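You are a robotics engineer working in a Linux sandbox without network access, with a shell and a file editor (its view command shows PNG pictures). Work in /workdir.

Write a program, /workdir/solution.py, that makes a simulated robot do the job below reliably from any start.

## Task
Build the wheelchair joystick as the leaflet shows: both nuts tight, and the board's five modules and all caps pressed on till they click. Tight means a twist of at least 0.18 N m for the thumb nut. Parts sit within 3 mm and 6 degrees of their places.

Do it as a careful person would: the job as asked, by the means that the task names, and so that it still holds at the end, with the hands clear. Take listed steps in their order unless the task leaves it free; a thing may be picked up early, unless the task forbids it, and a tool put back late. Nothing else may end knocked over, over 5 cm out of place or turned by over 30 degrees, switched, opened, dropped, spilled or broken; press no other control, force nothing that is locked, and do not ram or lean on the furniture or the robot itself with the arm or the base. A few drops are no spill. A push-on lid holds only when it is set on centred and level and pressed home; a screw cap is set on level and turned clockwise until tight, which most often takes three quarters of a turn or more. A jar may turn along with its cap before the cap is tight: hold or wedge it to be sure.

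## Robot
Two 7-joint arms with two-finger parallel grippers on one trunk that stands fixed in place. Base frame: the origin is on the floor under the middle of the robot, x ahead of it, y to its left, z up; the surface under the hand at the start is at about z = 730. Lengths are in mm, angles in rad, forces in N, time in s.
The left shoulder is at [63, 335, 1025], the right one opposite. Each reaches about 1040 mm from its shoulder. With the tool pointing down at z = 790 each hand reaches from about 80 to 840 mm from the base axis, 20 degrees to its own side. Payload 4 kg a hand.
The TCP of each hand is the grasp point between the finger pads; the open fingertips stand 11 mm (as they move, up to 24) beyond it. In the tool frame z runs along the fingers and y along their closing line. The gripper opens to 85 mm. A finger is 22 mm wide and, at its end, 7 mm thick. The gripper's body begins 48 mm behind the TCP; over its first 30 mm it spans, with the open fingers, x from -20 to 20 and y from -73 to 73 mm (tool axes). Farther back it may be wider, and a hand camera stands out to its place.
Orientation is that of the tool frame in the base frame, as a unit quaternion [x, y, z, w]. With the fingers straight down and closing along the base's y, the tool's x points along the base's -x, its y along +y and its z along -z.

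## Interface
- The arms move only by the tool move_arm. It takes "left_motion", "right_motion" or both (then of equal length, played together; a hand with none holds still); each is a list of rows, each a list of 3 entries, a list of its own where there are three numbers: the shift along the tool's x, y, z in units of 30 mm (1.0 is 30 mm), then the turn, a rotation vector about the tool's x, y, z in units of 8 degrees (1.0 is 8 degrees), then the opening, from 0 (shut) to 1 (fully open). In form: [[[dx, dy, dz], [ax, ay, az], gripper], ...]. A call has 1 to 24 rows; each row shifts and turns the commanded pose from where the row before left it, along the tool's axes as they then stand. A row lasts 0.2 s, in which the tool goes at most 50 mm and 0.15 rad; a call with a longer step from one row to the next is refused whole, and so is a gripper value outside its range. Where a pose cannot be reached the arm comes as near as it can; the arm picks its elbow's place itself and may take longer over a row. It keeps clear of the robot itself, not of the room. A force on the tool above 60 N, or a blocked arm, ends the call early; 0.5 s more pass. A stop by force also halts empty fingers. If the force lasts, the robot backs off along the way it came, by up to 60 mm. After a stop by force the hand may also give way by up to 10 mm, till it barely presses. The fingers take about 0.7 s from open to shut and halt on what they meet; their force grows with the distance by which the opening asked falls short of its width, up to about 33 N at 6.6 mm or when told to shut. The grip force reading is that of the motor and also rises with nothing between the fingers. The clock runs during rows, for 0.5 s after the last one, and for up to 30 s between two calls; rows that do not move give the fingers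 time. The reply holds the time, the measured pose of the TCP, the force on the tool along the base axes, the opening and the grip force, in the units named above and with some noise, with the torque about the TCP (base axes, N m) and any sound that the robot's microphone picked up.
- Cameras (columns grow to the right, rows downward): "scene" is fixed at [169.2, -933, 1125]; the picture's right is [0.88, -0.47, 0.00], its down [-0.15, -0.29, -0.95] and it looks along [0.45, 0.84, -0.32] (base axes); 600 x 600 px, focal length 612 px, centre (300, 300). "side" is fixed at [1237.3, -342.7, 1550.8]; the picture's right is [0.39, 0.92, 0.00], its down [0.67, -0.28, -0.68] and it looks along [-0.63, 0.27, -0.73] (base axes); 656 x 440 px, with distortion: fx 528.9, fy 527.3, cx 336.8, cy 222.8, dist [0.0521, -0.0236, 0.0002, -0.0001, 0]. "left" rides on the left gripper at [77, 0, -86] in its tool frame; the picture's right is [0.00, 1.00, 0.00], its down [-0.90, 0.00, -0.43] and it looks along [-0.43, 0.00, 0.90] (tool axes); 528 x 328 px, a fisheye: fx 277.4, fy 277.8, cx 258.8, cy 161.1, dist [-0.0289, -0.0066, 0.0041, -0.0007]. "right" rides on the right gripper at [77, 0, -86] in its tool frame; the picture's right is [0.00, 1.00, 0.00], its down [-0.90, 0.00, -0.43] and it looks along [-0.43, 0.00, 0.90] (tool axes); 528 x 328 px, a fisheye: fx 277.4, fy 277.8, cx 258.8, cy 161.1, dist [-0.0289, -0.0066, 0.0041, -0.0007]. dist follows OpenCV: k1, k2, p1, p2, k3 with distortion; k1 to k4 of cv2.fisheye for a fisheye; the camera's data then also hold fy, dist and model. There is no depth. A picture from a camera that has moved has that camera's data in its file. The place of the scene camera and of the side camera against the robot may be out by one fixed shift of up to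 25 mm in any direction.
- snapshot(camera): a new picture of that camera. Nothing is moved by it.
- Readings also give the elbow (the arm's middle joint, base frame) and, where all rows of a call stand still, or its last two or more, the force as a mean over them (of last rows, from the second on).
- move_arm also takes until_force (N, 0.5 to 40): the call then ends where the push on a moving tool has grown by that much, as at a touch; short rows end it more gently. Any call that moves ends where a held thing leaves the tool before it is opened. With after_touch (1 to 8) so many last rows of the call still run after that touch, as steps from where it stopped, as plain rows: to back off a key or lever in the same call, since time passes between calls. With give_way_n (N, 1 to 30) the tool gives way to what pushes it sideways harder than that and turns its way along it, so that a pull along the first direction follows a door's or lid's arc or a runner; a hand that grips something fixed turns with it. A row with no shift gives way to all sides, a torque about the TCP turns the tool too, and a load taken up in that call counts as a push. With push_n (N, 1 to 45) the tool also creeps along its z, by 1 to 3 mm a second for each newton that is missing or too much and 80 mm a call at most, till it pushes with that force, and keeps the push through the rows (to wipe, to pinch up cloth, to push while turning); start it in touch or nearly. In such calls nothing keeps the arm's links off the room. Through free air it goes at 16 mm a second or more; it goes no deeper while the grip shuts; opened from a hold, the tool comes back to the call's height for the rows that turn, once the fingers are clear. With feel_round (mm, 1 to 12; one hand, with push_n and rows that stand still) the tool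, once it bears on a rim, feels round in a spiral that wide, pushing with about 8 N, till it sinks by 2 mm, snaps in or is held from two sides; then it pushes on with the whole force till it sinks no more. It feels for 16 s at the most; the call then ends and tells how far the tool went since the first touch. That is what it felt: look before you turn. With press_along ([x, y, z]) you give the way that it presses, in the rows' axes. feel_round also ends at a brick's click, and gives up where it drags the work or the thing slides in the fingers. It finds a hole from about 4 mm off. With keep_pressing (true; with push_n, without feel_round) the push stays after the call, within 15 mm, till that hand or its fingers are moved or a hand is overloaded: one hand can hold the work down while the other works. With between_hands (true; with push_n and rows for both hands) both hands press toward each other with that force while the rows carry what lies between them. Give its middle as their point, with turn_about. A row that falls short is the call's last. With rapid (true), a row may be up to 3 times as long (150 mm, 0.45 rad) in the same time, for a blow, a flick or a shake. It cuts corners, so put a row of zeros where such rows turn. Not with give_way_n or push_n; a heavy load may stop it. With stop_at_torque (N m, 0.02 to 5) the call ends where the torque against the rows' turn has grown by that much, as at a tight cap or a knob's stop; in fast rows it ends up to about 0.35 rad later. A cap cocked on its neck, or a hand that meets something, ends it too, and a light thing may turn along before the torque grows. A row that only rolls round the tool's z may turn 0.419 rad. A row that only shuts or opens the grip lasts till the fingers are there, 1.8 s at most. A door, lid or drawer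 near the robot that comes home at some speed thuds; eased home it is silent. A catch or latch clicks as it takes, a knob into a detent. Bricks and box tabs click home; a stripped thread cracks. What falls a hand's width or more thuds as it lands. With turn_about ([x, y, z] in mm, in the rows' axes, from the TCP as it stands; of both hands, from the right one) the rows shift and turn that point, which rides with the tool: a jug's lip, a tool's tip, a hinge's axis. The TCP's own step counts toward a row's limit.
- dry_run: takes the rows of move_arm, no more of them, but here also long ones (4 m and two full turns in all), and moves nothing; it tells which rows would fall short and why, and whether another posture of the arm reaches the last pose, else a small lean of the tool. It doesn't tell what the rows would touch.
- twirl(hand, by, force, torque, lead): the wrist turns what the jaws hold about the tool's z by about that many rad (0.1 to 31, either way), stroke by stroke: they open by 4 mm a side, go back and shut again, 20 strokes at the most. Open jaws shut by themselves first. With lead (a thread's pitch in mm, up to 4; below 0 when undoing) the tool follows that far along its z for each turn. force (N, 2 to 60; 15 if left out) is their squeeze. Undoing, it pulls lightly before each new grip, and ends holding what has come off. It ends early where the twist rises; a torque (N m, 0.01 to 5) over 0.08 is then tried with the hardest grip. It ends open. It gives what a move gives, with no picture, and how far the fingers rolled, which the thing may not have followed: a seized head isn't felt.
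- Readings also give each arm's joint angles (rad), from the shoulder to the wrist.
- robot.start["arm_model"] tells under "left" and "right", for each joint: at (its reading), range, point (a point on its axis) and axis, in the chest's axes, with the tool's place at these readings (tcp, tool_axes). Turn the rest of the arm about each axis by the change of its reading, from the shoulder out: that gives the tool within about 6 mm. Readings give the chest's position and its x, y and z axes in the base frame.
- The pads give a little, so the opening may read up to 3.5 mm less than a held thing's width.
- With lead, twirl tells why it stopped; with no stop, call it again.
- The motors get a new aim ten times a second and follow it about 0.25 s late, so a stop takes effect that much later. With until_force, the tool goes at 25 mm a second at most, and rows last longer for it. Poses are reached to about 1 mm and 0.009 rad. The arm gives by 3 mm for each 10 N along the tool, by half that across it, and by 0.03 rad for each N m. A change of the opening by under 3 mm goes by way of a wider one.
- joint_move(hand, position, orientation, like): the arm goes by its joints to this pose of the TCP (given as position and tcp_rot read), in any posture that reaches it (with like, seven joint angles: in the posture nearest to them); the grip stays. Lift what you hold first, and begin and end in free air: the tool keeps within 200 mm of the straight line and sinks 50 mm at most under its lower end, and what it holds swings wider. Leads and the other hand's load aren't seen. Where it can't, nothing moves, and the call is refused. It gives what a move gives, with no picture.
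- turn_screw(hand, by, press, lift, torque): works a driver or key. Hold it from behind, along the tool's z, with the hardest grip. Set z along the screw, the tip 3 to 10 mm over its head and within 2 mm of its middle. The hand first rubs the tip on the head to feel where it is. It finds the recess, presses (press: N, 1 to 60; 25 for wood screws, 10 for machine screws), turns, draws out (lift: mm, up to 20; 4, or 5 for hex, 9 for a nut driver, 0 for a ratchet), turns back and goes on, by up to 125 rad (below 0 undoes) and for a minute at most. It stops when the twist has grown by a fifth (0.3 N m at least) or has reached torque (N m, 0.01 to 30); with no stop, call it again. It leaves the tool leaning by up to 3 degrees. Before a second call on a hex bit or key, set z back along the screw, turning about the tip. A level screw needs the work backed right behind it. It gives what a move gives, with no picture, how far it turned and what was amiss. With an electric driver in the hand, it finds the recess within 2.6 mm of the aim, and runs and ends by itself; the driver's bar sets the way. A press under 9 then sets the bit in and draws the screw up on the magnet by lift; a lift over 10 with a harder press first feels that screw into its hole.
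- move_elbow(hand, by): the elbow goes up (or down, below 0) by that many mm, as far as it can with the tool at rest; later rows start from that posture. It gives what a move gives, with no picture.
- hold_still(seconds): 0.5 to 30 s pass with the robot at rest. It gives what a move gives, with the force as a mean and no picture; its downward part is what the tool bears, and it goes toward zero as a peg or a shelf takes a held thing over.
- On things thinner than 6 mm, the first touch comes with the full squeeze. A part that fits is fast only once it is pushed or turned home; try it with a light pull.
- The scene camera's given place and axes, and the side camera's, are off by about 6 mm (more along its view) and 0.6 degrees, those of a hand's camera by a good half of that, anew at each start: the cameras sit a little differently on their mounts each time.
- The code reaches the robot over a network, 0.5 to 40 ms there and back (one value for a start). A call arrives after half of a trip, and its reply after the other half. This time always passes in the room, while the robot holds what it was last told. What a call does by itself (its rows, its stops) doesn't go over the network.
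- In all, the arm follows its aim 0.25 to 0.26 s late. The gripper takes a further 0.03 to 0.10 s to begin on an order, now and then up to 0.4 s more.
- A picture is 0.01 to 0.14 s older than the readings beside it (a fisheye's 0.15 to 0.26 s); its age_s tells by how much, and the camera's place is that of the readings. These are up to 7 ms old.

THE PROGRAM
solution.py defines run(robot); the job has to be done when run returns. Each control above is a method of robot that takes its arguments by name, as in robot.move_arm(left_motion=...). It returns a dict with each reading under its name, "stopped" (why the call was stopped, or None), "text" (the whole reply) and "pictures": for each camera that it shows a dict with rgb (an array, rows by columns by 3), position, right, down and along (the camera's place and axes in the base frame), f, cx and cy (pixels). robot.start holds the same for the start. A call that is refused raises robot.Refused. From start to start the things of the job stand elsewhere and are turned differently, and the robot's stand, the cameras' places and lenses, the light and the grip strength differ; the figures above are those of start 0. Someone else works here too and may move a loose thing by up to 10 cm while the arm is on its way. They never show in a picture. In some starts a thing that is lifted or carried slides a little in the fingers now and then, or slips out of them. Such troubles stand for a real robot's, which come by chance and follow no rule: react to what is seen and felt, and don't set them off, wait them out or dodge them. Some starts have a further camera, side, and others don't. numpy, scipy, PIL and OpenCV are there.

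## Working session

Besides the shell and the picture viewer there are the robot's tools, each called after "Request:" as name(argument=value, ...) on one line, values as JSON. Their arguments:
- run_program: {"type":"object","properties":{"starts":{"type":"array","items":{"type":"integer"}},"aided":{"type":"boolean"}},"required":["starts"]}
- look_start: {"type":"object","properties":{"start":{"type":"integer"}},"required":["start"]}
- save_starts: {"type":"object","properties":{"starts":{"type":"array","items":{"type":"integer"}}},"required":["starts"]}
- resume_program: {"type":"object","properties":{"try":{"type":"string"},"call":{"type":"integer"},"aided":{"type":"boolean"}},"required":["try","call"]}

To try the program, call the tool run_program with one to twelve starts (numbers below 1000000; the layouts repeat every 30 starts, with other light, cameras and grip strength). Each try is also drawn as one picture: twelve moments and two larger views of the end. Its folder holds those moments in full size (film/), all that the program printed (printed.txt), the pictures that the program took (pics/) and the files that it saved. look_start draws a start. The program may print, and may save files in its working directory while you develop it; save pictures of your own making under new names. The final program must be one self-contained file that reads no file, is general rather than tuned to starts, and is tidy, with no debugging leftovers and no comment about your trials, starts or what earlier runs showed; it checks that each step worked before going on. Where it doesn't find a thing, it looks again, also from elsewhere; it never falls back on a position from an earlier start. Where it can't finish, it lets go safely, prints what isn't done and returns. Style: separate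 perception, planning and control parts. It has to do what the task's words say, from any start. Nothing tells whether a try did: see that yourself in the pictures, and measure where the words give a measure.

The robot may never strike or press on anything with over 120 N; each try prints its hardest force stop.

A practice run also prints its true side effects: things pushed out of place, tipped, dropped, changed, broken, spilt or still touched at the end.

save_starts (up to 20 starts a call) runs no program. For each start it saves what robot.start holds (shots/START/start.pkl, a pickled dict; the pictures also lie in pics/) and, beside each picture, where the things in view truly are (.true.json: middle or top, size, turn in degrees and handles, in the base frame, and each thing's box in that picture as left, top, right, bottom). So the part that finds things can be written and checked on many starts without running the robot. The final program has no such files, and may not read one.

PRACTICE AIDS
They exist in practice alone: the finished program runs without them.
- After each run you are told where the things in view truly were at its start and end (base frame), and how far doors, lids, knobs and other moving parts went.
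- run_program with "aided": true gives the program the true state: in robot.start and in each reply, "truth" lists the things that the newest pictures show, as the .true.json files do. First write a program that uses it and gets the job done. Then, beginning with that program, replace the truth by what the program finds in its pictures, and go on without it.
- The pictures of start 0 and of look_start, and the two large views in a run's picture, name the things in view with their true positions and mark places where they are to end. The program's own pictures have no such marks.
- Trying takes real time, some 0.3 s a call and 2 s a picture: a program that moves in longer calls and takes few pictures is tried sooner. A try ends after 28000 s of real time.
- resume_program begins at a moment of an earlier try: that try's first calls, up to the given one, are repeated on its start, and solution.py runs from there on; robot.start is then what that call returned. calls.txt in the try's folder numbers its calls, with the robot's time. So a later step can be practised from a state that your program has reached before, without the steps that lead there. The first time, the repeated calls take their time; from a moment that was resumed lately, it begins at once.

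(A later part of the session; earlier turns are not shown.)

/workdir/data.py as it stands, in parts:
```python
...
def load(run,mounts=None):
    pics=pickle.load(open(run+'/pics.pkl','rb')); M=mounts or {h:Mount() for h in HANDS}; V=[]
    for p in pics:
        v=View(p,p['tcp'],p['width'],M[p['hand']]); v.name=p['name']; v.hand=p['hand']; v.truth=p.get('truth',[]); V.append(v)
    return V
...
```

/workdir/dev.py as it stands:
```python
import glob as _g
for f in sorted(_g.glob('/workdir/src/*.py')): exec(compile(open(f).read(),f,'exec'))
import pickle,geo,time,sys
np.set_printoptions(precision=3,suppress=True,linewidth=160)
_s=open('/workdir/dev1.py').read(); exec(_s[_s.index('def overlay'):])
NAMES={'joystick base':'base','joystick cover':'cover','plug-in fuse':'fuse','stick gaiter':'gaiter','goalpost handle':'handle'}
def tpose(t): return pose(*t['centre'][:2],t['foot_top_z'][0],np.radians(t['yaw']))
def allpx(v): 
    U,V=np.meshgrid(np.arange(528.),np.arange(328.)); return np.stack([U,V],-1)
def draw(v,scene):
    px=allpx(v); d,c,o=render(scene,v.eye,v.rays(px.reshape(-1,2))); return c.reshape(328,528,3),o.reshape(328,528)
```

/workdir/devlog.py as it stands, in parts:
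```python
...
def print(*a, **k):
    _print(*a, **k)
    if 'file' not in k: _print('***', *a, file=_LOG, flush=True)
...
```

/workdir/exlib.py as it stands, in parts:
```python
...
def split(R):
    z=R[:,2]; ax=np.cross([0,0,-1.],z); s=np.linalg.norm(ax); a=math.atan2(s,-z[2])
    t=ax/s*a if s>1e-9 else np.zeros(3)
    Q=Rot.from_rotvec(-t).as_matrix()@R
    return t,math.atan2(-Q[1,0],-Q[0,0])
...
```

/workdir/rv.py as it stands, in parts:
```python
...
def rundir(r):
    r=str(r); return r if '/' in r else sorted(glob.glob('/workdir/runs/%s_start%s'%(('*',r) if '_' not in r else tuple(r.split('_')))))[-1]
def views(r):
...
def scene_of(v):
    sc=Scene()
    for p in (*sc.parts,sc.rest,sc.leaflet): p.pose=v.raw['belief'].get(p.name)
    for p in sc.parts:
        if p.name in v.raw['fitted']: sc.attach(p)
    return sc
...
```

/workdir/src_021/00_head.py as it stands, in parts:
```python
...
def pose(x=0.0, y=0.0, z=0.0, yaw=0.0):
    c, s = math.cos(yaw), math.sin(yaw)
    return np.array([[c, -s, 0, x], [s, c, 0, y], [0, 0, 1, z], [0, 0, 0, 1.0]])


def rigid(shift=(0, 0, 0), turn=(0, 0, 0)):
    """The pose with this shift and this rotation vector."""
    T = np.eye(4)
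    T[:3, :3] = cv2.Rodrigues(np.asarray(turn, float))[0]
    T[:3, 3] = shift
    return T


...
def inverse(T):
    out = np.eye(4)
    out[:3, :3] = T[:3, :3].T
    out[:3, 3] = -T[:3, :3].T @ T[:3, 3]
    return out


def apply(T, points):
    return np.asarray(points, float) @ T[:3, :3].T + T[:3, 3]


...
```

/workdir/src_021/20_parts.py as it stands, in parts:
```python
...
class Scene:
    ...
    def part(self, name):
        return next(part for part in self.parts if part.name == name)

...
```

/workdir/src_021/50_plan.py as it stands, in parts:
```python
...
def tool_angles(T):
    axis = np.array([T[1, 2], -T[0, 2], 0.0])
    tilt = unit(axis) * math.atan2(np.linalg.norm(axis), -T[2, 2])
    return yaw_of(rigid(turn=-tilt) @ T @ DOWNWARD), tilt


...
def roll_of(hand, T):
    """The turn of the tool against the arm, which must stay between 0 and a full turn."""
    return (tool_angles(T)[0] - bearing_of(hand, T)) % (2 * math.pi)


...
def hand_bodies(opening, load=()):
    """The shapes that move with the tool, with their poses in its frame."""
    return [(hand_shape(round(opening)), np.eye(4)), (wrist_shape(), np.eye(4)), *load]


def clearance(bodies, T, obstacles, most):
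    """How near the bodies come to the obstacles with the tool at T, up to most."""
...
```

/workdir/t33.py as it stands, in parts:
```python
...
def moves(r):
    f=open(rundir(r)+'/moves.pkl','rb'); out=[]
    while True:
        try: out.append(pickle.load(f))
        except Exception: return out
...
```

Request:
run_program(starts=[95,100,114,118], aided=true)

```text
start 95: the program ran to its end; ended at 582 s after 329 calls; force stops 0; side effects: none; picture: runs/022_start95/film.png
truly, at the start (base frame, mm): joystick base middle [503.0, 45.0, 760.0], turned -109.0 degrees; stick unit middle [392.0, 36.0, 777.0], turned 30.0 degrees; centring cone middle [632.0, -2.0, 736.0], turned -41.0 degrees; stick gaiter middle [661.0, -302.0, 745.0], turned 9.0 degrees; gaiter ring middle [576.0, -166.0, 735.0], turned 100.0 degrees; goalpost handle middle [571.0, -361.0, 748.0], turned -112.0 degrees; circuit board middle [523.0, 250.0, 748.0], turned -102.0 degrees; joystick cover middle [694.0, 273.0, 752.0], turned -88.0 degrees; handle cap middle [376.0, -243.0, 739.0], turned -107.0 degrees; plug-in fuse middle [541.0, 492.0, 739.0], turned 177.0 degrees; radio module middle [735.0, 87.0, 740.0], turned -99.0 degrees; buzzer middle [789.0, 280.0, 738.0], turned -32.0 degrees; relay middle [520.0, 401.0, 739.0], turned -50.0 degrees; display middle [411.0, 342.0, 744.0], turned 21.0 degrees; thumb nut middle [553.0, -255.0, 737.0], turned -118.0 degrees; thumb nut middle [744.0, -76.0, 737.0], turned -78.0 degrees
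truly, at the end (base frame, mm): joystick base middle [526.0, 76.0, 760.0], turned -130.0 degrees; stick unit middle [562.0, 118.0, 787.0], turned 50.0 degrees; centring cone middle [632.0, -2.0, 736.0], turned -41.0 degrees; stick gaiter middle [661.0, -302.0, 745.0], turned 9.0 degrees; gaiter ring middle [576.0, -166.0, 735.0], turned 100.0 degrees; goalpost handle middle [571.0, -361.0, 748.0], turned -112.0 degrees; circuit board middle [523.0, 250.0, 748.0], turned -102.0 degrees; joystick cover middle [527.0, 76.0, 762.0], turned -130.0 degrees; handle cap middle [376.0, -243.0, 739.0], turned -107.0 degrees; plug-in fuse middle [541.0, 492.0, 739.0], turned 177.0 degrees; radio module middle [735.0, 87.0, 740.0], turned -99.0 degrees; buzzer middle [789.0, 280.0, 738.0], turned -32.0 degrees; relay middle [520.0, 401.0, 739.0], turned -50.0 degrees; display middle [411.0, 342.0, 744.0], turned 21.0 degrees; thumb nut middle [410.0, -59.0, 737.0], turned -14.0 degrees; thumb nut middle [744.0, -76.0, 737.0], turned -78.0 degrees
RIAL 0 turn4 touch [0.1 0.6 3.9] after [-0.8 0.9 -0.1] lift F [0.7 1.6 -7.0] w 25.9
TRIAL 0 turn4 touch [-0.3 -2.0 5.9] after [-0.3 -3.0 0.6] lift F [0.6 2.0 -6.7] w 25.8
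TRIAL 0 turn8 touch [0.0 -0.0 11.7] after [-1.9 1.5 10.0] lift F [-1.4 0.8 1.1] w 25.2
TRIAL 0 turn8 touch [-1.1 -0.4 11.4] after [-0.8 0.1 9.4] lift F [-0.6 1.3 0.5] w 25.2
TRIAL 0.8 push10 touch [-1.3 -0.6 9.3] after [-0.6 0.1 9.1] lift F [0.4 -0.6 -0.7] w 25.2
TRIAL 0.8 push10 touch [0.3 0.3 9.3] after [0.3 0.8 9.1] lift F [-0.1 -0.4 -0.8] w 25.2
TRIAL 0.8 turn2 touch [-0.0 -0.6 10.2] after [-0.5 -0.4 9.9] lift F [0.1 -0.6 0.4] w 25.2
TRIAL 0.8 turn2 touch [-0.2 0.4 9.8] after [0.6 -0.0 9.8] lift F [-0.2 0.5 -0.1] w 25.2
TRIAL 0.8 turn4 touch [-0.1 0.4 9.4] after [-0.2 2.4 6.6] lift F [0.1 0.1 0.5] w 25.2
TRIAL 0.8 turn4 touch [0.6 -0.8 9.7] after [-0.4 0.9 8.5] lift F [0.0 0.6 -0.4] w 25.2
TRIAL 0.8 turn8 touch [-0.1 0.5 9.4] after [1.3 2.6 3.2] lift F [-0.5 1.0 -1.2] w 25.2
TRIAL 0.8 turn8 touch [-1.8 0.9 8.9] after [0.7 2.0 3.3] lift F [0.6 0.9 0.0] w 25.2
TRIAL 1.3 push10 touch [0.5 1.0 8.9] after [1.7 1.9 3.1] lift F [0.6 0.1 0.5] w 25.2
TRIAL 1.3 push10 touch [-1.3 0.6 9.5] after [-1.3 2.0 8.7] lift F [-0.7 -0.3 -0.8] w 25.2
TRIAL 1.3 turn2 touch [-0.0 0.3 9.3] after [-0.3 0.3 9.3] lift F [0.1 0.1 0.5] w 25.2
TRIAL 1.3 turn2 touch [0.5 1.3 8.9] after [0.7 1.8 8.7] lift F [0.6 -0.2 -0.4] w 25.2
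TRIAL 1.3 turn4 touch [0.8 1.6 8.7] after [2.7 1.3 3.0] lift F [1.4 0.1 0.4] w 25.2
TRIAL 1.3 turn4 touch [1.7 0.8 4.2] after [1.6 1.4 3.1] lift F [-0.4 -0.4 -0.1] w 25.2
TRIAL 1.3 turn8 touch [-0.1 0.1 9.3] after [1.7 0.9 2.9] lift F [-0.3 0.0 -0.5] w 25.2
TRIAL 1.3 turn8 touch [-1.1 0.7 9.0] after [0.9 1.4 3.1] lift F [0.1 0.1 0.3] w 25.2
TRIAL 1.9 push10 touch [-1.3 -0.9 9.5] after [-0.5 0.1 8.8] lift F [-0.7 1.3 -0.1] w 25.2
TRIAL 1.9 push10 touch [-1.4 0.6 9.3] after [-0.9 0.8 8.8] lift F [-0.5 0.6 -0.2] w 25.2
TRIAL 1.9 turn2 touch [0.2 -1.4 8.9] after [-0.3 -1.7 9.0] lift F [-1.3 0.0 0.0] w 25.2
TRIAL 1.9 turn2 touch [1.8 -1.6 8.4] after [1.2 -1.6 8.7] lift F [0.1 0.3 -0.1] w 25.2
TRIAL 1.9 turn4 touch [-1.5 -0.4 9.5] after [-1.6 1.5 9.3] lift F [-0.2 -0.4 -0.4] w 25.2
TRIAL 1.9 turn4 touch [-2.1 -1.6 10.3] after [-1.2 0.1 9.0] lift F [-0.4 -0.1 0.6] w 25.2
TRIAL 1.9 turn8 touch [-1.4 -0.9 9.5] after [2.1 0.7 4.2] lift F [-0.9 0.0 0.1] w 25.2
TRIAL 1.9 turn8 touch [-1.2 1.3 8.6] after [0.8 1.2 2.8] lift F [1.3 0.8 2.0] w 25.2
The joystick is built.
time 582 calls 329 pics 41 cpu 111

start 100: the program ran to its end; ended at 548 s after 231 calls; force stops 1, the hardest at 60 N; side effects: none; picture: runs/022_start100/film.png
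truly, at the start (base frame, mm): joystick base middle [583.0, 61.0, 760.0], turned 95.0 degrees; stick unit middle [454.0, 199.0, 777.0], turned -25.0 degrees; centring cone middle [443.0, 372.0, 736.0], turned 21.0 degrees; stick gaiter middle [588.0, -207.0, 745.0], turned -89.0 degrees; gaiter ring middle [702.0, -208.0, 735.0], turned -111.0 degrees; goalpost handle middle [683.0, -308.0, 748.0], turned 179.0 degrees; circuit board middle [629.0, 291.0, 748.0], turned -102.0 degrees; joystick cover middle [733.0, 360.0, 752.0], turned -93.0 degrees; handle cap middle [740.0, -40.0, 739.0], turned -93.0 degrees; plug-in fuse middle [477.0, 456.0, 739.0], turned 30.0 degrees; radio module middle [503.0, 119.0, 740.0], turned -169.0 degrees; buzzer middle [559.0, 367.0, 738.0], turned -87.0 degrees; relay middle [479.0, 284.0, 739.0], turned -52.0 degrees; display middle [525.0, 417.0, 744.0], turned -88.0 degrees; thumb nut middle [706.0, 168.0, 737.0], turned -167.0 degrees; thumb nut middle [508.0, 72.0, 737.0], turned 146.0 degrees
truly, at the end (base frame, mm): joystick base middle [553.0, 104.0, 760.0], turned 116.0 degrees; stick unit middle [581.0, 47.0, 790.0], turned 24.0 degrees; centring cone middle [443.0, 372.0, 736.0], turned 21.0 degrees; stick gaiter middle [588.0, -207.0, 745.0], turned -89.0 degrees; gaiter ring middle [702.0, -208.0, 735.0], turned -111.0 degrees; goalpost handle middle [683.0, -308.0, 748.0], turned 179.0 degrees; circuit board middle [629.0, 291.0, 748.0], turned -102.0 degrees; joystick cover middle [554.0, 103.0, 762.0], turned 115.0 degrees; handle cap middle [740.0, -40.0, 739.0], turned -93.0 degrees; plug-in fuse middle [477.0, 456.0, 739.0], turned 30.0 degrees; radio module middle [503.0, 119.0, 740.0], turned -169.0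 degrees; buzzer middle [559.0, 367.0, 738.0], turned -87.0 degrees; relay middle [479.0, 284.0, 739.0], turned -52.0 degrees; display middle [525.0, 417.0, 744.0], turned -88.0 degrees; thumb nut middle [569.0, 99.0, 785.0], turned -135.0 degrees; thumb nut middle [508.0, 72.0, 737.0], turned 146.0 degrees
TRIAL 0 push10 touch [-0.5 0.2 0.1] after - lift F [-0.4 0.2 0.8] w 25.0
TRIAL 0 push10 touch [-0.4 0.4 4.3] after [-1.0 0.1 3.7] lift F [0.7 0.2 -0.5] w 25.0
TRIAL 0 turn2 touch [-0.0 -0.1 3.4] after [-0.5 0.3 -0.1] lift F [-0.2 -2.2 -7.1] w 25.7
TRIAL 0 turn2 touch [0.4 2.0 8.8] after [0.9 2.0 1.1] lift F [1.1 -1.6 -7.8] w 25.1
Setback the first thumb nut slipped out of the fingers
Setback the fingers met something beside the first thumb nut
TRIAL 0 turn4 touch [0.6 0.4 -0.1] after - lift F [-0.1 -0.3 -0.9] w 25.4
TRIAL 0 turn4 touch [0.8 0.5 4.1] after [1.2 1.2 -0.1] lift F [-0.9 2.3 -7.5] w 25.4
Setback the base is not where it was
Stopped: the left arm was stopped on its way. Not fitted: centring cone, circuit board, buzzer, fuse, radio module, display, relay, first thumb nut, second thumb nut, blue cap, red cap, green cap, yellow cap, gaiter, gaiter ring, handle, handle cap.
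time 548 calls 231 pics 59 cpu 197

start 114: the program ran to its end; ended at 573 s after 324 calls; force stops 0; side effects: none; picture: runs/022_start114/film.png
truly, at the start (base frame, mm): joystick base middle [504.0, 110.0, 760.0], turned 43.0 degrees; stick unit middle [493.0, 282.0, 777.0], turned -43.0 degrees; centring cone middle [687.0, 57.0, 736.0], turned 127.0 degrees; stick gaiter middle [719.0, -68.0, 745.0], turned 61.0 degrees; gaiter ring middle [733.0, -467.0, 735.0], turned 152.0 degrees; goalpost handle middle [460.0, -445.0, 748.0], turned 123.0 degrees; circuit board middle [602.0, 321.0, 748.0], turned -115.0 degrees; joystick cover middle [726.0, 290.0, 752.0], turned -78.0 degrees; handle cap middle [427.0, -169.0, 739.0], turned 66.0 degrees; plug-in fuse middle [421.0, 379.0, 739.0], turned -7.0 degrees; radio module middle [755.0, 125.0, 740.0], turned 149.0 degrees; buzzer middle [472.0, 414.0, 738.0], turned 179.0 degrees; relay middle [603.0, 438.0, 739.0], turned -178.0 degrees; display middle [741.0, 521.0, 744.0], turned 46.0 degrees; thumb nut middle [595.0, -48.0, 737.0], turned -118.0 degrees; thumb nut middle [682.0, -147.0, 737.0], turned -145.0 degrees
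truly, at the end (base frame, mm): joystick base middle [453.0, 69.0, 759.0], turned 21.0 degrees; stick unit middle [402.0, 49.0, 785.0], turned -69.0 degrees; centring cone middle [687.0, 57.0, 736.0], turned 127.0 degrees; stick gaiter middle [719.0, -68.0, 745.0], turned 61.0 degrees; gaiter ring middle [733.0, -467.0, 735.0], turned 152.0 degrees; goalpost handle middle [460.0, -445.0, 748.0], turned 123.0 degrees; circuit board middle [602.0, 321.0, 748.0], turned -115.0 degrees; joystick cover middle [452.0, 70.0, 761.0], turned 21.0 degrees; handle cap middle [427.0, -169.0, 739.0], turned 66.0 degrees; plug-in fuse middle [421.0, 379.0, 739.0], turned -7.0 degrees; radio module middle [755.0, 125.0, 740.0], turned 149.0 degrees; buzzer middle [472.0, 414.0, 738.0], turned 179.0 degrees; relay middle [603.0, 438.0, 739.0], turned -178.0 degrees; display middle [741.0, 521.0, 744.0], turned 46.0 degrees; thumb nut middle [607.0, 138.0, 737.0], turned 73.0 degrees; thumb nut middle [682.0, -147.0, 737.0], turned -145.0 degrees
6.2
TRIAL 0 turn4 touch [-0.8 -0.0 4.3] after [-0.5 -0.1 0.4] lift F [-2.2 -2.1 -7.4] w 26.2
TRIAL 0 turn4 touch [1.9 2.5 2.3] after [3.0 2.1 0.3] lift F [-0.1 1.3 -5.6] w 26.2
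TRIAL 0 turn8 touch [0.5 0.4 9.1] after [1.4 2.0 2.7] lift F [0.6 0.4 -1.8] w 25.3
TRIAL 0 turn8 touch [0.7 0.3 8.9] after [1.9 1.3 2.4] lift F [0.3 -0.2 -0.5] w 25.3
TRIAL 0.8 push10 touch [-0.7 0.8 9.2] after [-0.6 1.0 8.9] lift F [0.5 -0.4 -0.2] w 25.3
TRIAL 0.8 push10 touch [0.6 -0.4 9.4] after [1.1 -0.3 9.1] lift F [-0.4 0.1 0.1] w 25.3
TRIAL 0.8 turn2 touch [1.0 0.4 8.8] after [0.1 0.6 8.6] lift F [0.6 -0.2 0.3] w 25.3
TRIAL 0.8 turn2 touch [1.1 1.4 8.6] after [-0.0 1.1 7.9] lift F [0.2 0.7 -0.8] w 25.3
TRIAL 0.8 turn4 touch [-0.7 -0.5 9.2] after [-0.9 0.4 8.6] lift F [1.1 -0.1 0.0] w 25.3
TRIAL 0.8 turn4 touch [-0.2 -0.6 9.6] after [-0.7 -0.1 8.7] lift F [0.2 0.4 -0.7] w 25.3
TRIAL 0.8 turn8 touch [0.8 0.3 9.3] after [0.2 1.3 8.1] lift F [0.1 -0.2 0.3] w 25.3
TRIAL 0.8 turn8 touch [0.3 -0.3 9.6] after [0.1 -0.3 9.0] lift F [-0.9 1.7 1.0] w 25.3
TRIAL 1.3 push10 touch [1.3 -0.8 9.9] after [1.3 -0.7 9.7] lift F [-0.2 -0.2 -0.8] w 25.3
TRIAL 1.3 push10 touch [0.7 0.8 9.4] after [0.8 1.0 9.2] lift F [-0.6 0.4 0.2] w 25.3
TRIAL 1.3 turn2 touch [1.5 -0.7 10.2] after [1.6 -0.5 9.7] lift F [-0.2 0.0 -1.0] w 25.3
TRIAL 1.3 turn2 touch [-0.8 0.0 9.0] after [-1.2 -0.3 8.9] lift F [0.6 0.7 0.0] w 25.3
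TRIAL 1.3 turn4 touch [-1.4 0.5 8.9] after [-1.5 0.6 8.4] lift F [0.0 0.3 0.0] w 25.3
TRIAL 1.3 turn4 touch [1.1 0.4 9.7] after [0.8 -0.4 9.3] lift F [0.8 0.6 0.2] w 25.3
TRIAL 1.3 turn8 touch [1.4 0.5 9.3] after [1.0 0.9 8.6] lift F [0.0 0.2 -0.5] w 25.3
TRIAL 1.3 turn8 touch [0.9 -1.1 10.0] after [0.4 -0.9 9.2] lift F [-1.8 0.6 0.7] w 25.3
TRIAL 1.9 push10 touch [-1.3 1.3 8.5] after [-1.1 1.4 8.4] lift F [0.0 0.6 -0.8] w 25.3
TRIAL 1.9 push10 touch [-0.6 -2.2 10.4] after [0.0 -1.6 10.1] lift F [0.2 0.2 -0.3] w 25.3
TRIAL 1.9 turn2 touch [0.9 2.5 8.5] after [0.7 1.5 8.7] lift F [-0.2 0.5 -0.9] w 25.3
TRIAL 1.9 turn2 touch [1.7 -2.0 10.8] after [0.9 -2.3 10.1] lift F [0.4 -0.5 -0.9] w 25.3
TRIAL 1.9 turn4 touch [1.7 0.9 9.4] after [1.1 0.6 9.0] lift F [-0.1 0.4 0.4] w 25.3
TRIAL 1.9 turn4 touch [0.4 -2.3 9.9] after [-0.9 -2.3 9.2] lift F [0.6 -0.4 -0.8] w 25.3
TRIAL 1.9 turn8 touch [-1.0 2.0 7.9] after [-1.9 2.5 2.3] lift F [-0.1 0.1 -0.4] w 25.3
TRIAL 1.9 turn8 touch [0.6 -1.4 9.9] after [-0.4 -1.2 8.8] lift F [-0.9 0.2 0.4] w 25.3
The joystick is built.
time 573 calls 324 pics 41 cpu 108

start 118: the program ran to its end; ended at 667 s after 359 calls; force stops 0; side effects: none; picture: runs/022_start118/film.png
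truly, at the start (base frame, mm): joystick base middle [515.0, -60.0, 760.0], turned -90.0 degrees; stick unit middle [393.0, -226.0, 777.0], turned 21.0 degrees; centring cone middle [595.0, -150.0, 736.0], turned -89.0 degrees; stick gaiter middle [389.0, -348.0, 745.0], turned -66.0 degrees; gaiter ring middle [613.0, -294.0, 735.0], turned -44.0 degrees; goalpost handle middle [502.0, -342.0, 748.0], turned 19.0 degrees; circuit board middle [494.0, 210.0, 748.0], turned -108.0 degrees; joystick cover middle [639.0, 117.0, 752.0], turned -88.0 degrees; handle cap middle [320.0, -373.0, 739.0], turned 106.0 degrees; plug-in fuse middle [332.0, -172.0, 739.0], turned 38.0 degrees; radio module middle [394.0, 288.0, 740.0], turned -10.0 degrees; buzzer middle [394.0, -16.0, 738.0], turned 115.0 degrees; relay middle [616.0, 285.0, 739.0], turned -44.0 degrees; display middle [571.0, 117.0, 744.0], turned 140.0 degrees; thumb nut middle [613.0, -73.0, 737.0], turned -23.0 degrees; thumb nut middle [435.0, -506.0, 737.0], turned -122.0 degrees
truly, at the end (base frame, mm): joystick base middle [494.0, 7.0, 766.0], turned -117.0 degrees; stick unit middle [525.0, 53.0, 792.0], turned -27.0 degrees; centring cone middle [595.0, -150.0, 736.0], turned -89.0 degrees; stick gaiter middle [389.0, -348.0, 745.0], turned -66.0 degrees; gaiter ring middle [613.0, -294.0, 735.0], turned -44.0 degrees; goalpost handle middle [502.0, -342.0, 748.0], turned 19.0 degrees; circuit board middle [494.0, 210.0, 748.0], turned -108.0 degrees; joystick cover middle [495.0, 6.0, 768.0], turned -117.0 degrees; handle cap middle [320.0, -373.0, 739.0], turned 106.0 degrees; plug-in fuse middle [332.0, -172.0, 739.0], turned 38.0 degrees; radio module middle [394.0, 288.0, 740.0], turned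 -10.0 degrees; buzzer middle [394.0, -16.0, 738.0], turned 115.0 degrees; relay middle [616.0, 285.0, 739.0], turned -44.0 degrees; display middle [600.0, 144.0, 744.0], turned 95.0 degrees; thumb nut middle [454.0, -87.0, 797.0], turned -128.0 degrees; thumb nut middle [435.0, -506.0, 737.0], turned -122.0 degrees
t F [-0.6 0.0 0.6] w 25.4
TRIAL 0 turn4 touch [-0.3 -0.2 4.1] after [-0.4 0.5 0.5] lift F [0.1 0.8 0.4] w 25.4
TRIAL 0 turn8 touch [-0.3 0.8 1.1] after - lift F [0.2 0.2 -0.2] w 25.4
TRIAL 0 turn8 touch [-0.6 0.7 1.3] after - lift F [-0.6 -0.7 0.0] w 25.4
TRIAL 0.8 push10 touch [0.5 -0.3 4.1] after [-0.7 0.2 -0.4] lift F [-0.1 -0.4 -0.6] w 25.4
TRIAL 0.8 push10 touch [0.5 -0.2 4.0] after [0.4 -0.2 3.8] lift F [-0.7 -0.1 0.0] w 25.4
TRIAL 0.8 turn2 touch [-0.4 0.7 3.0] after [-0.7 0.2 -0.6] lift F [0.0 2.9 -6.4] w 25.9
TRIAL 0.8 turn2 touch [1.7 -1.9 7.7] after [2.6 -2.9 0.2] lift F [0.4 -1.3 -5.5] w 25.4
TRIAL 0.8 turn4 touch [-0.2 -0.9 12.6] after [-1.7 1.1 11.3] lift F [0.3 -0.1 0.2] w 25.2
TRIAL 0.8 turn4 touch [0.8 1.5 10.5] after [0.8 1.5 5.5] lift F [0.2 0.4 -0.1] w 25.2
TRIAL 0.8 turn8 touch [1.1 1.2 5.6] after [1.5 2.3 3.2] lift F [0.1 2.2 -6.7] w 25.2
TRIAL 0.8 turn8 touch [-1.0 -1.5 6.2] after [-0.0 -2.1 3.0] lift F [-0.2 0.0 -5.7] w 25.2
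TRIAL 1.3 push10 touch [1.5 0.5 11.8] after [2.1 0.6 10.7] lift F [-0.4 -1.2 0.3] w 25.2
TRIAL 1.3 push10 touch [-0.2 0.7 11.2] after [0.1 0.5 10.7] lift F [-0.1 -0.3 0.9] w 25.2
TRIAL 1.3 turn2 touch [-0.0 1.2 11.0] after [-0.5 0.8 8.4] lift F [-0.1 -0.1 -0.4] w 25.2
TRIAL 1.3 turn2 touch [0.6 -2.2 8.9] after [-0.3 -2.0 8.5] lift F [-0.4 -0.1 -0.1] w 25.2
TRIAL 1.3 turn4 touch [-0.5 1.9 11.0] after [0.6 2.3 10.8] lift F [-0.6 0.1 1.8] w 25.2
TRIAL 1.3 turn4 touch [0.6 -0.2 5.3] after [0.6 -0.2 5.3] lift F [0.6 0.3 0.0] w 25.2
TRIAL 1.3 turn8 touch [1.8 1.8 9.5] after [1.6 0.2 3.3] lift F [0.2 1.2 -6.2] w 25.9
TRIAL 1.3 turn8 touch [1.2 -2.6 8.8] after [1.6 -3.7 3.6] lift F [-1.3 -2.7 -4.4] w 25.6
TRIAL 1.9 push10 touch [2.0 1.2 6.5] after [2.2 0.7 5.6] lift F [1.3 1.7 -7.0] w 25.4
TRIAL 1.9 push10 touch [-1.3 -1.5 9.4] after [-1.9 -1.3 6.2] lift F [0.2 0.4 -0.6] w 25.4
TRIAL 1.9 turn2 touch [0.4 -1.8 11.4] after [0.5 -2.0 10.6] lift F [0.2 -0.1 -0.4] w 25.4
TRIAL 1.9 turn2 touch [2.1 1.6 12.4] after [2.8 0.3 11.4] lift F [0.8 -0.2 0.2] w 25.4
TRIAL 1.9 turn4 touch [0.2 -1.4 10.8] after [1.0 -0.6 7.0] lift F [1.0 -0.6 -0.8] w 25.4
TRIAL 1.9 turn4 touch [-1.2 -0.1 12.0] after [-1.1 -1.1 8.0] lift F [-0.8 0.1 0.3] w 25.4
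TRIAL 1.9 turn8 touch [2.2 -0.5 11.1] after [3.1 -0.7 6.1] lift F [0.8 2.5 -5.7] w 26.1
TRIAL 1.9 turn8 touch [-0.4 0.3 8.7] after [-0.0 0.5 6.6] lift F [-0.7 -3.0 -4.6] w 26.1
The joystick is built.
While leaving: the first thumb nut slipped out of the fingers.
time 667 calls 359 pics 49 cpu 158
```

```bash
cd /workdir && export OMP_NUM_THREADS=1 OPENBLAS_NUM_THREADS=1 && cat > t58.py <<'E'
exec(open('/workdir/rv.py').read().split("if __name__")[0])
V=views('021_95'); v=V[60]; sc=scene_of(v); sc.base.pose=pose(502.0,44.6,730,np.radians(-110.4))
f=open(rundir('021_95')+'/moves.pkl','rb'); M=[]
while True:
    try: M.append(pickle.load(f))
    except Exception: break
i=max(k for k,m in enumerate(M) if 'screw_down.travel' in m['where'])
P=lambda m: rigid(m['rep']['left_position'],Rotation.from_quat(m['rep']['left_tcp_rot']).as_rotvec())
T=P(M[i-1]); stick=sc.part('stick unit'); S=sc.base.pose@stick.seat
for d,a,g in M[i]['kw']['left_motion']:
    T=T@rigid(np.array(d)*30,np.radians(np.array(a)*8))
    print(T[:3,3].round(1),'yaw %.2f roll %.2f'%(tool_angles(T)[0],roll_of('left',T)),'clear %.1f'%clearance(hand_bodies(33),T,[(stick.shape,S)],30),'stick top in tool',apply(inverse(T)@S,[0,0,94]).round(1))
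print(M[i]['rep']['text'])
E
python3 t58.py | cut -c1-200; ls runs/021_start95/film; grep -h "plan_stroke" runs/021_*/log.txt | awk '{printf "%s ",$3}'; grep -h "screw_down.travel" runs/021_*/log.txt | cut -c1-130
```

```text
[537.8 140.5 810.6] yaw -1.95 roll 4.73 clear 27.1 stick top in tool [-47.2   0.9 -23.8]
[537.8 140.5 810.6] yaw -2.09 roll 4.59 clear 24.2 stick top in tool [-46.6   7.4 -23.8]
[537.7 140.4 810.6] yaw -2.22 roll 4.45 clear 21.7 stick top in tool [-45.1  13.8 -23.8]
[537.7 140.4 810.6] yaw -2.36 roll 4.31 clear 19.4 stick top in tool [-42.7  19.9 -23.8]
[537.7 140.3 810.6] yaw -2.50 roll 4.17 clear 16.1 stick top in tool [-39.5  25.6 -23.8]
[537.6 140.3 810.6] yaw -2.64 roll 4.03 clear 12.1 stick top in tool [-35.5  30.9 -23.8]
[537.6 140.2 820.7] yaw -2.78 roll 3.89 clear 7.5 stick top in tool [-30.9  35.5 -13.6]
[537.6 140.2 823.5] yaw -2.92 roll 3.75 clear 4.9 stick top in tool [-25.6  39.4 -10.9]
[537.5 140.2 827.7] yaw -3.06 roll 3.61 clear 5.4 stick top in tool [-19.9  42.5  -6.6]
[537.5 140.1 827.7] yaw 3.08 roll 3.48 clear 3.6 stick top in tool [-13.8  44.8  -6.6]
[537.5 140.1 827.7] yaw 2.94 roll 3.34 clear 4.7 stick top in tool [-7.4 46.2 -6.6]
[537.4 140.  827.7] yaw 2.81 roll 3.20 clear 5.3 stick top in tool [-0.9 46.8 -6.6]
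[537.4 140.  829.6] yaw 2.67 roll 3.06 clear 6.0 stick top in tool [ 5.6 46.4 -4.7]
[537.4 139.9 829.6] yaw 2.53 roll 2.92 clear 5.0 stick top in tool [12.  45.1 -4.6]
[537.3 139.9 829.6] yaw 2.39 roll 2.78 clear 5.7 stick top in tool [18.1 43.  -4.6]
[537.3 139.9 827.8] yaw 2.25 roll 2.64 clear 7.5 stick top in tool [23.9 40.  -6.4]
[537.3 139.8 824.6] yaw 2.11 roll 2.50 clear 7.1 stick top in tool [29.2 36.2 -9.6]
[537.3 139.8 806.3] yaw 2.11 roll 2.50 clear 5.8 stick top in tool [ 29.2  36.2 -27.9]
[537.3 139.8 806.3] yaw 2.11 roll 2.50 clear 5.8 stick top in tool [ 29.2  36.2 -27.9]
[537.3 139.8 806.3] yaw 2.11 roll 2.50 clear 5.8 stick top in tool [ 29.2  36.2 -27.9]
t: 741.0
left_position: [541.0, 143.2, 815.2]
left_tcp_rot: [0.87, -0.492, 0.01, -0.008]
left_wrist_force: [9.0, 7.3, 21.9]
left_mean force: [8.63, 7.05, 20.78]
left_wrist_torque: [0.12, -0.36, 0.03]
left_gripper_width: 38.7
left_grip_force: 12.1
left_joint angles: [0.197, 0.754, -0.295, 1.585, 0.295, 0.826, 0.415]
left_elbow: [345.0, 277.4, 1335.0]
right_position: [399.1, -519.8, 981.0]
right_tcp_rot: [0.891, 0.453, -0.001, -0.003]
right_wrist_force: [-1.9, 0.4, -0.3]
right_mean force: [0.27, 0.02, -0.07]
right_wrist_torque: [0.0, -0.02, -0.01]
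right_gripper_width: 40.4
right_grip_force: 0.1
right_joint angles: [-1.374, 0.846, -1.627, 1.744, 0.841, 1.501, 0.579]
right_elbow: [107.3, -636.9, 1309.7]
left joints allow a turn about the tool's z of: [3.142, -4.538]
chest position: [-0.3, 0.2, 1024.9]
chest axes: [[1.0, 0.0, 0.0002], [0.0, 1.0, -0.0001], [-0.0002, 0.0001, 1.0]]
00_0s.png
01_52s.png
02_85s.png
03_117s.png
04_152s.png
05_191s.png
06_240s.png
07_308s.png
08_382s.png
09_501s.png
10_622s.png
11_747s.png
3.30 1.90 3.30 1.60 3.30 1.90 3.30 1.90 3.30 1.80 3.30 1.80 3.30 1.80 3.30 1.80 3.30 1.80 3.30 1.80 3.30 1.60 3.30 1.80 #229 t445 l fit.screw_down.travel.move r24  p[573.3 162.0 806.7] e[-0.6 -0.9 1.0] y-2.02 w34.0 F[-0.4 0.5 -0.6] Tz-0.01  
#230 t447 l fit.screw_down.travel.move r9  p[573.2 162.6 806.1] e[-0.7 -0.3 0.4] y-1.21 w34.0 F[-0.1 0.0 0.1] Tz-0.01  
#314 t689 l fit.screw_down.travel.move r17  p[593.8 -12.6 806.5] e[-0.3 -0.1 0.6] y2.52 w33.4 F[-0.1 0.0 -0.1] Tz0.00  
#236 t456 r fit.screw_down.travel.move r24  p[504.9 75.8 807.0] e[0.7 -1.6 1.4] y-0.94 w34.0 F[0.6 0.4 -0.2] Tz0.00  
#237 t458 r fit.screw_down.travel.move r9  p[504.2 75.8 805.4] e[0.0 -1.6 -0.2] y-0.13 w34.0 F[0.2 0.1 0.1] Tz0.03  
#308 t662 r fit.screw_down.travel.move r24  p[583.2 -108.0 808.6] e[0.7 0.4 2.8] y-1.70 w33.5 F[-0.5 1.3 0.7] Tz0.01  
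#309 t665 r fit.screw_down.travel.move r12  p[582.5 -107.7 806.6] e[0.0 0.7 0.8] y-0.47 w33.5 F[0.2 -0.1 -0.7] Tz0.01  
#242 t468 l fit.screw_down.travel.move r24  p[459.2 -97.8 808.8] e[-0.2 -0.3 2.9] y-2.83 w33.8 F[-0.5 1.1 -0.3] Tz-0.04  
#243 t471 l fit.screw_down.travel.move r11  p[459.1 -98.5 807.4] e[-0.3 -1.0 1.5] y-1.71 w33.8 F[0.3 0.0 -0.2] Tz-0.02  
#302 t635 r fit.screw_down.travel.move r17  p[460.6 106.4 805.8] e[0.4 -0.2 -0.2] y-0.65 w33.7 F[-0.3 0.1 -0.1] Tz0.00  
#252 t484 l fit.screw_down.travel.move r24  p[579.9 179.2 806.5] e[-0.6 -0.4 0.3] y-2.40 w33.1 F[-0.5 -0.3 0.4] Tz-0.02  
#253 t487 l fit.screw_down.travel.move r12  p[580.1 179.2 805.7] e[-0.4 -0.4 -0.5] y-1.18 w33.1 F[-0.1 -0.1 0.1] Tz0.00  
#310 t667 r fit.screw_down.travel.move r17  p[430.5 41.9 801.2] e[-0.0 -1.7 -4.5] y-1.48 w33.4 F[0.2 -1.4 2.6] Tz-0.02  
#252 t495 r fit.screw_down.travel.move r24  p[574.4 -84.0 807.2] e[-0.2 0.2 1.4] y-0.98 w33.8 F[-0.9 -0.3 0.6] Tz-0.02  
#253 t497 r fit.screw_down.travel.move r7  p[574.7 -84.2 806.4] e[0.1 0.0 0.6] y-0.43 w33.8 F[0.0 -0.1 -0.1] Tz-0.03  
#306 t656 r fit.screw_down.travel.move r24  p[576.4 118.7 807.9] e[0.2 -0.2 1.4] y-1.34 w33.7 F[-0.4 0.7 -0.2] Tz-0.03  
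#307 t658 r fit.screw_down.travel.move r8  p[576.2 119.2 806.8] e[-0.0 0.3 0.3] y-0.66 w33.7 F[-0.2 0.3 -0.3] Tz-0.02  
#225 t419 l fit.screw_down.travel.move r24  p[614.9 17.2 806.2] e[-0.3 -0.0 1.1] y-2.49 w34.0 F[0.0 -0.2 -0.6] Tz0.00  
#226 t422 l fit.screw_down.travel.move r11  p[615.8 16.8 804.7] e[0.6 -0.4 -0.4] y-1.40 w34.0 F[0.5 -0.1 0.1] Tz-0.02  
#295 t623 r fit.screw_down.travel.move r17  p[412.1 47.3 806.4] e[-0.1 0.3 0.4] y-2.35 w33.3 F[0.2 0.0 0.2] Tz0.00  
#262 t529 r fit.screw_down.travel.move r24  p[517.3 -161.8 806.5] e[2.2 -0.8 0.6] y-0.79 w34.0 F[-1.9 -1.0 -0.4] Tz0.01  
#263 t531 r fit.screw_down.travel.move r5  p[517.5 -160.6 807.0] e[2.4 0.4 1.1] y-0.51 w34.0 F[-2.3 -1.8 0.2] Tz-0.04  
#337 t750 r fit.screw_down.travel.move r24  p[515.7 41.9 805.9] e[0.1 -0.1 0.4] y-1.09 w34.0 F[-0.2 0.0 0.4] Tz0.00  
#338 t752 r fit.screw_down.travel.move r6  p[515.2 41.9 805.9] e[-0.4 -0.1 0.4] y-0.69 w34.0 F[0.1 0.1 -0.1] Tz0.01  
#235 t461 r fit.screw_down.travel.move r24  p[500.8 64.1 808.5] e[0.2 0.5 3.0] y-0.83 w33.0 F[-0.6 -0.2 0.2] Tz0.02  
#236 t463 r fit.screw_down.travel.move r8  p[501.1 63.2 806.8] e[0.5 -0.4 1.3] y-0.14 w33.0 F[0.0 0.1 -0.1] Tz-0.05  
#294 t648 r fit.screw_down.travel.move r13  p[534.7 -137.1 801.3] e[-2.8 -0.2 -3.9] y-0.48 w33.3 F[0.6 -0.6 3.6] Tz0.03  
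#237 t462 l fit.screw_down.travel.move r18  p[541.7 94.5 801.3] e[-3.0 1.4 -4.6] y-1.35 w33.6 F[-0.2 -0.0 1.1] Tz0.02  
#319 t674 r fit.screw_down.travel.move r15  p[343.2 66.1 805.4] e[-0.0 -0.2 -0.3] y-2.12 w33.2 F[0.2 -0.2 -0.2] Tz0.02  
#285 t580 r fit.screw_down.travel.move r11  p[602.1 -136.5 805.6] e[0.3 -0.1 -0.7] y-0.53 w33.4 F[0.1 -0.3 0.2] Tz0.01  
#360 t806 l fit.screw_down.travel.move r15  p[623.9 59.3 802.5] e[-4.8 -6.0 -4.0] y2.35 w33.2 F[2.1 1.1 0.3] Tz-0.03  
#260 t515 r fit.screw_down.travel.move r24  p[469.9 -50.2 806.3] e[-0.1 0.1 0.6] y-0.27 w33.2 F[-0.4 0.2 0.0] Tz0.01  
#261 t516 r fit.screw_down.travel.move r2  p[469.8 -50.3 806.4] e[-0.2 0.0 0.7] y-0.27 w33.2 F[-0.1 0.3 -0.4] Tz-0.02  
#336 t741 l fit.screw_down.travel.move r20  p[541.0 143.2 815.2] e[3.7 3.4 8.9] y2.11 w38.7 F[8.6 7.0 20.8] Tz0.03  
#228 t437 l fit.screw_down.travel.move r24  p[505.9 -126.2 804.9] e[0.1 -0.2 -0.3] y-1.68 w34.0 F[-0.5 0.8 0.6] Tz-0.01  
#229 t438 l fit.screw_down.travel.move r2  p[505.9 -126.3 805.4] e[0.1 -0.3 0.2] y-1.69 w34.0 F[-0.2 -0.2 0.2] Tz-0.04  
#304 t655 r fit.screw_down.travel.move r11  p[507.0 77.8 806.0] e[-0.4 0.7 0.2] y-0.73 w33.6 F[-0.2 -0.0 0.2] Tz0.02  
```

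```bash
cd /workdir && grep -h -A1 "push_n" runs/022_start114/log.txt runs/022_start118/log.txt | grep -v "^--" | cut -c1-150 | head -24; sed -n '/#308 t/,/#312 t/p' runs/021_start114/log.txt | cut -c1-170; grep -h -A2 "wiggle_in" runs/021_*/log.txt | cut -c1-150 | head -12
```

```text
#100 t213 l  r9 push_n=2 p[580.5 179.1 816.0] e[-0.8 0.1 9.2] y-2.67 w26.2 F[-1.6 -1.4 3.1] Tz0.00  
#101 t215 l move r6  p[580.8 178.6 825.2] e[0.3 -0.5 -0.6] y-2.67 w26.2 F[-0.4 0.0 -0.1] Tz0.05  
#107 t224 l  r9 push_n=2 p[580.7 179.3 814.5] e[-0.6 0.3 7.7] y-2.66 w26.2 F[-3.4 1.7 1.9] Tz-0.01  
#108 t225 l move r6  p[581.8 178.8 826.0] e[1.1 -0.5 0.2] y-2.66 w26.2 F[0.1 -0.1 -0.4] Tz-0.03  
#116 t238 l  r9 push_n=4 p[580.7 178.8 812.2] e[-0.5 -0.1 -3.6] y-2.92 w26.2 F[-2.8 2.6 4.4] Tz0.04  
#117 t240 l move r7  p[579.6 177.9 821.0] e[-1.1 -0.9 -4.8] y-2.92 w26.2 F[-2.4 -1.6 -7.1] Tz-0.02  
#122 t248 l  r9 push_n=4 p[584.2 181.0 812.1] e[3.0 2.1 5.3] y-2.92 w26.2 F[0.2 2.4 3.8] Tz0.02  
#123 t250 l move r7  p[581.8 179.5 819.7] e[-2.4 -1.5 -6.1] y-2.92 w26.2 F[0.7 0.8 -6.0] Tz-0.05  
#136 t285 l  r9 push_n=8 p[548.4 109.8 814.5] e[1.4 2.0 -1.3] y0.91 w25.3 F[2.1 1.0 0.8] Tz0.01  
#137 t286 l move r6  p[547.5 107.9 825.1] e[-0.9 -1.9 -0.7] y0.90 w25.3 F[-0.4 -0.1 0.1] Tz-0.03  
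#140 t291 l  r9 push_n=8 p[548.9 109.1 814.2] e[1.9 1.3 -1.6] y0.91 w25.3 F[-0.8 3.7 8.4] Tz0.02  
#141 t293 l move r6  p[547.6 107.9 820.9] e[-1.3 -1.2 -4.9] y0.91 w25.3 F[0.1 0.3 0.2] Tz0.01  
#164 t327 l  r9 push_n=2 p[546.9 107.8 820.4] e[-0.5 0.1 4.6] y1.43 w25.3 F[-0.4 1.0 2.3] Tz-0.03  
#165 t328 l move r4  p[547.4 108.0 825.2] e[0.5 0.2 -0.6] y1.43 w25.3 F[-0.1 0.1 0.1] Tz0.03  
#170 t336 l  r9 push_n=2 p[546.8 108.3 819.7] e[0.2 0.4 3.9] y1.43 w25.3 F[-0.7 2.0 1.7] Tz0.02  
#171 t337 l move r5  p[546.8 107.8 825.6] e[0.0 -0.5 -0.2] y1.43 w25.3 F[0.1 -0.0 0.3] Tz0.02  
#178 t348 l  r9 push_n=4 p[546.2 107.4 820.4] e[-0.2 0.8 4.6] y1.69 w25.3 F[-1.8 3.0 3.9] Tz-0.01  
#179 t350 l move r4  p[546.1 106.4 823.7] e[-0.1 -1.0 -2.1] y1.69 w25.3 F[0.3 -0.3 0.1] Tz0.02  
#184 t357 l  r9 push_n=4 p[546.4 106.9 820.5] e[-0.4 0.7 4.7] y1.70 w25.3 F[-1.6 1.6 4.9] Tz0.00  
#185 t358 l move r4  p[546.4 106.3 823.9] e[0.0 -0.6 -1.9] y1.69 w25.3 F[-0.1 -0.2 0.1] Tz0.02  
#194 t372 l  r9 push_n=8 p[547.4 107.8 819.9] e[-0.4 0.9 4.1] y1.95 w25.3 F[-1.6 1.8 8.2] Tz0.00  
#195 t373 l move r4  p[547.5 107.4 821.5] e[0.1 -0.4 -4.3] y1.95 w25.3 F[-0.3 -0.1 0.3] Tz-0.01  
#198 t378 l  r9 push_n=8 p[547.3 106.2 820.8] e[-0.6 0.1 5.0] y1.95 w25.3 F[-3.7 2.4 9.0] Tz0.06  
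#199 t380 l move r4  p[547.5 105.8 821.3] e[0.2 -0.4 -4.5] y1.95 w25.3 F[-0.6 1.9 1.6] Tz0.01  
#308 t661 r fit.seat.lower.feel_in r2 push_n=8 feel_round=5 p[428.3 36.1 810.0] e[-2.2 -7.6 4.3] y3.06 w25.2 F[-0.4 -0.2 7.5] Tz-0.03  
#309 t662 r fit.screw_down.let_go.set_opening r2  p[428.3 36.1 809.9] e[-2.2 -7.6 4.2] y3.06 w33.4 F[0.2 -0.2 0.2] Tz0.02  
   > plan_stroke 1.90 cpu 0.4
#310 t667 r fit.screw_down.travel.move r17  p[430.5 41.9 801.2] e[-0.0 -1.7 -4.5] y-1.48 w33.4 F[0.2 -1.4 2.6] Tz-0.02  
#311 t668 r fit.screw_down.settle.move r3  p[429.8 44.0 804.2] e[-0.7 0.4 -1.5] y-1.48 w33.4 F[0.0 0.3 -0.2] Tz0.01  
#312 t669 r fit.screw_down.settle.move r3  p[430.8 43.0 805.3] e[0.3 -0.6 -0.4] y-1.48 w33.4 F[-0.4 0.3 -0.1] Tz0.00  
#507 t1115 r fit.seat.lower.wiggle_in r13 push_n=8 p[527.7 -89.0 842.4] e[0.5 0.2 11.0] y-2.98 w25.8 F[-1.2 -0.8 8.4] Tz-0.02  
#508 t1117 r fit.seat.move r5  p[527.7 -89.7 842.5] e[-0.6 0.1 -3.9] y-2.98 w25.8 F[-0.1 0.4 2.6] Tz0.02  
#509 t1118 r fit.seat.lower.advance r1 until_force=2.5 p[528.2 -90.4 842.8] e[-0.2 -0.5 1.4] y-2.98 w25.8 F[0.3 0.0 -0.5] Tz0.03 STOP stopped in row 1
--
#511 t1122 r fit.seat.lower.wiggle_in r13 push_n=8 p[529.5 -89.7 842.6] e[1.3 0.7 11.2] y-2.98 w25.8 F[-1.0 -1.6 8.1] Tz0.02  
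#512 t1124 r fit.seat.move r5  p[527.1 -89.8 842.8] e[-0.0 -0.7 -3.8] y-2.98 w25.8 F[1.2 -0.1 2.5] Tz-0.03  
#513 t1125 r fit.seat.lower.advance r1 until_force=2.5 p[527.0 -89.6 842.7] e[-0.2 -0.4 1.3] y-2.98 w25.8 F[0.9 -0.2 3.1] Tz-0.01  
--
#516 t1131 r fit.seat.lower.wiggle_in r13 push_n=8 p[527.2 -89.1 842.4] e[0.6 0.6 11.0] y-2.98 w25.8 F[0.2 -0.8 8.1] Tz0.00  
#517 t1132 r fit.seat.move r5  p[525.7 -89.4 842.9] e[-1.4 1.1 -3.5] y-2.98 w25.8 F[1.2 0.3 2.6] Tz0.02  
#518 t1133 r fit.seat.lower.advance r1 until_force=2.5 p[527.3 -89.7 842.7] e[0.1 0.9 1.3] y-2.98 w25.8 F[0.0 1.5 4.7] Tz0.01  
--
```

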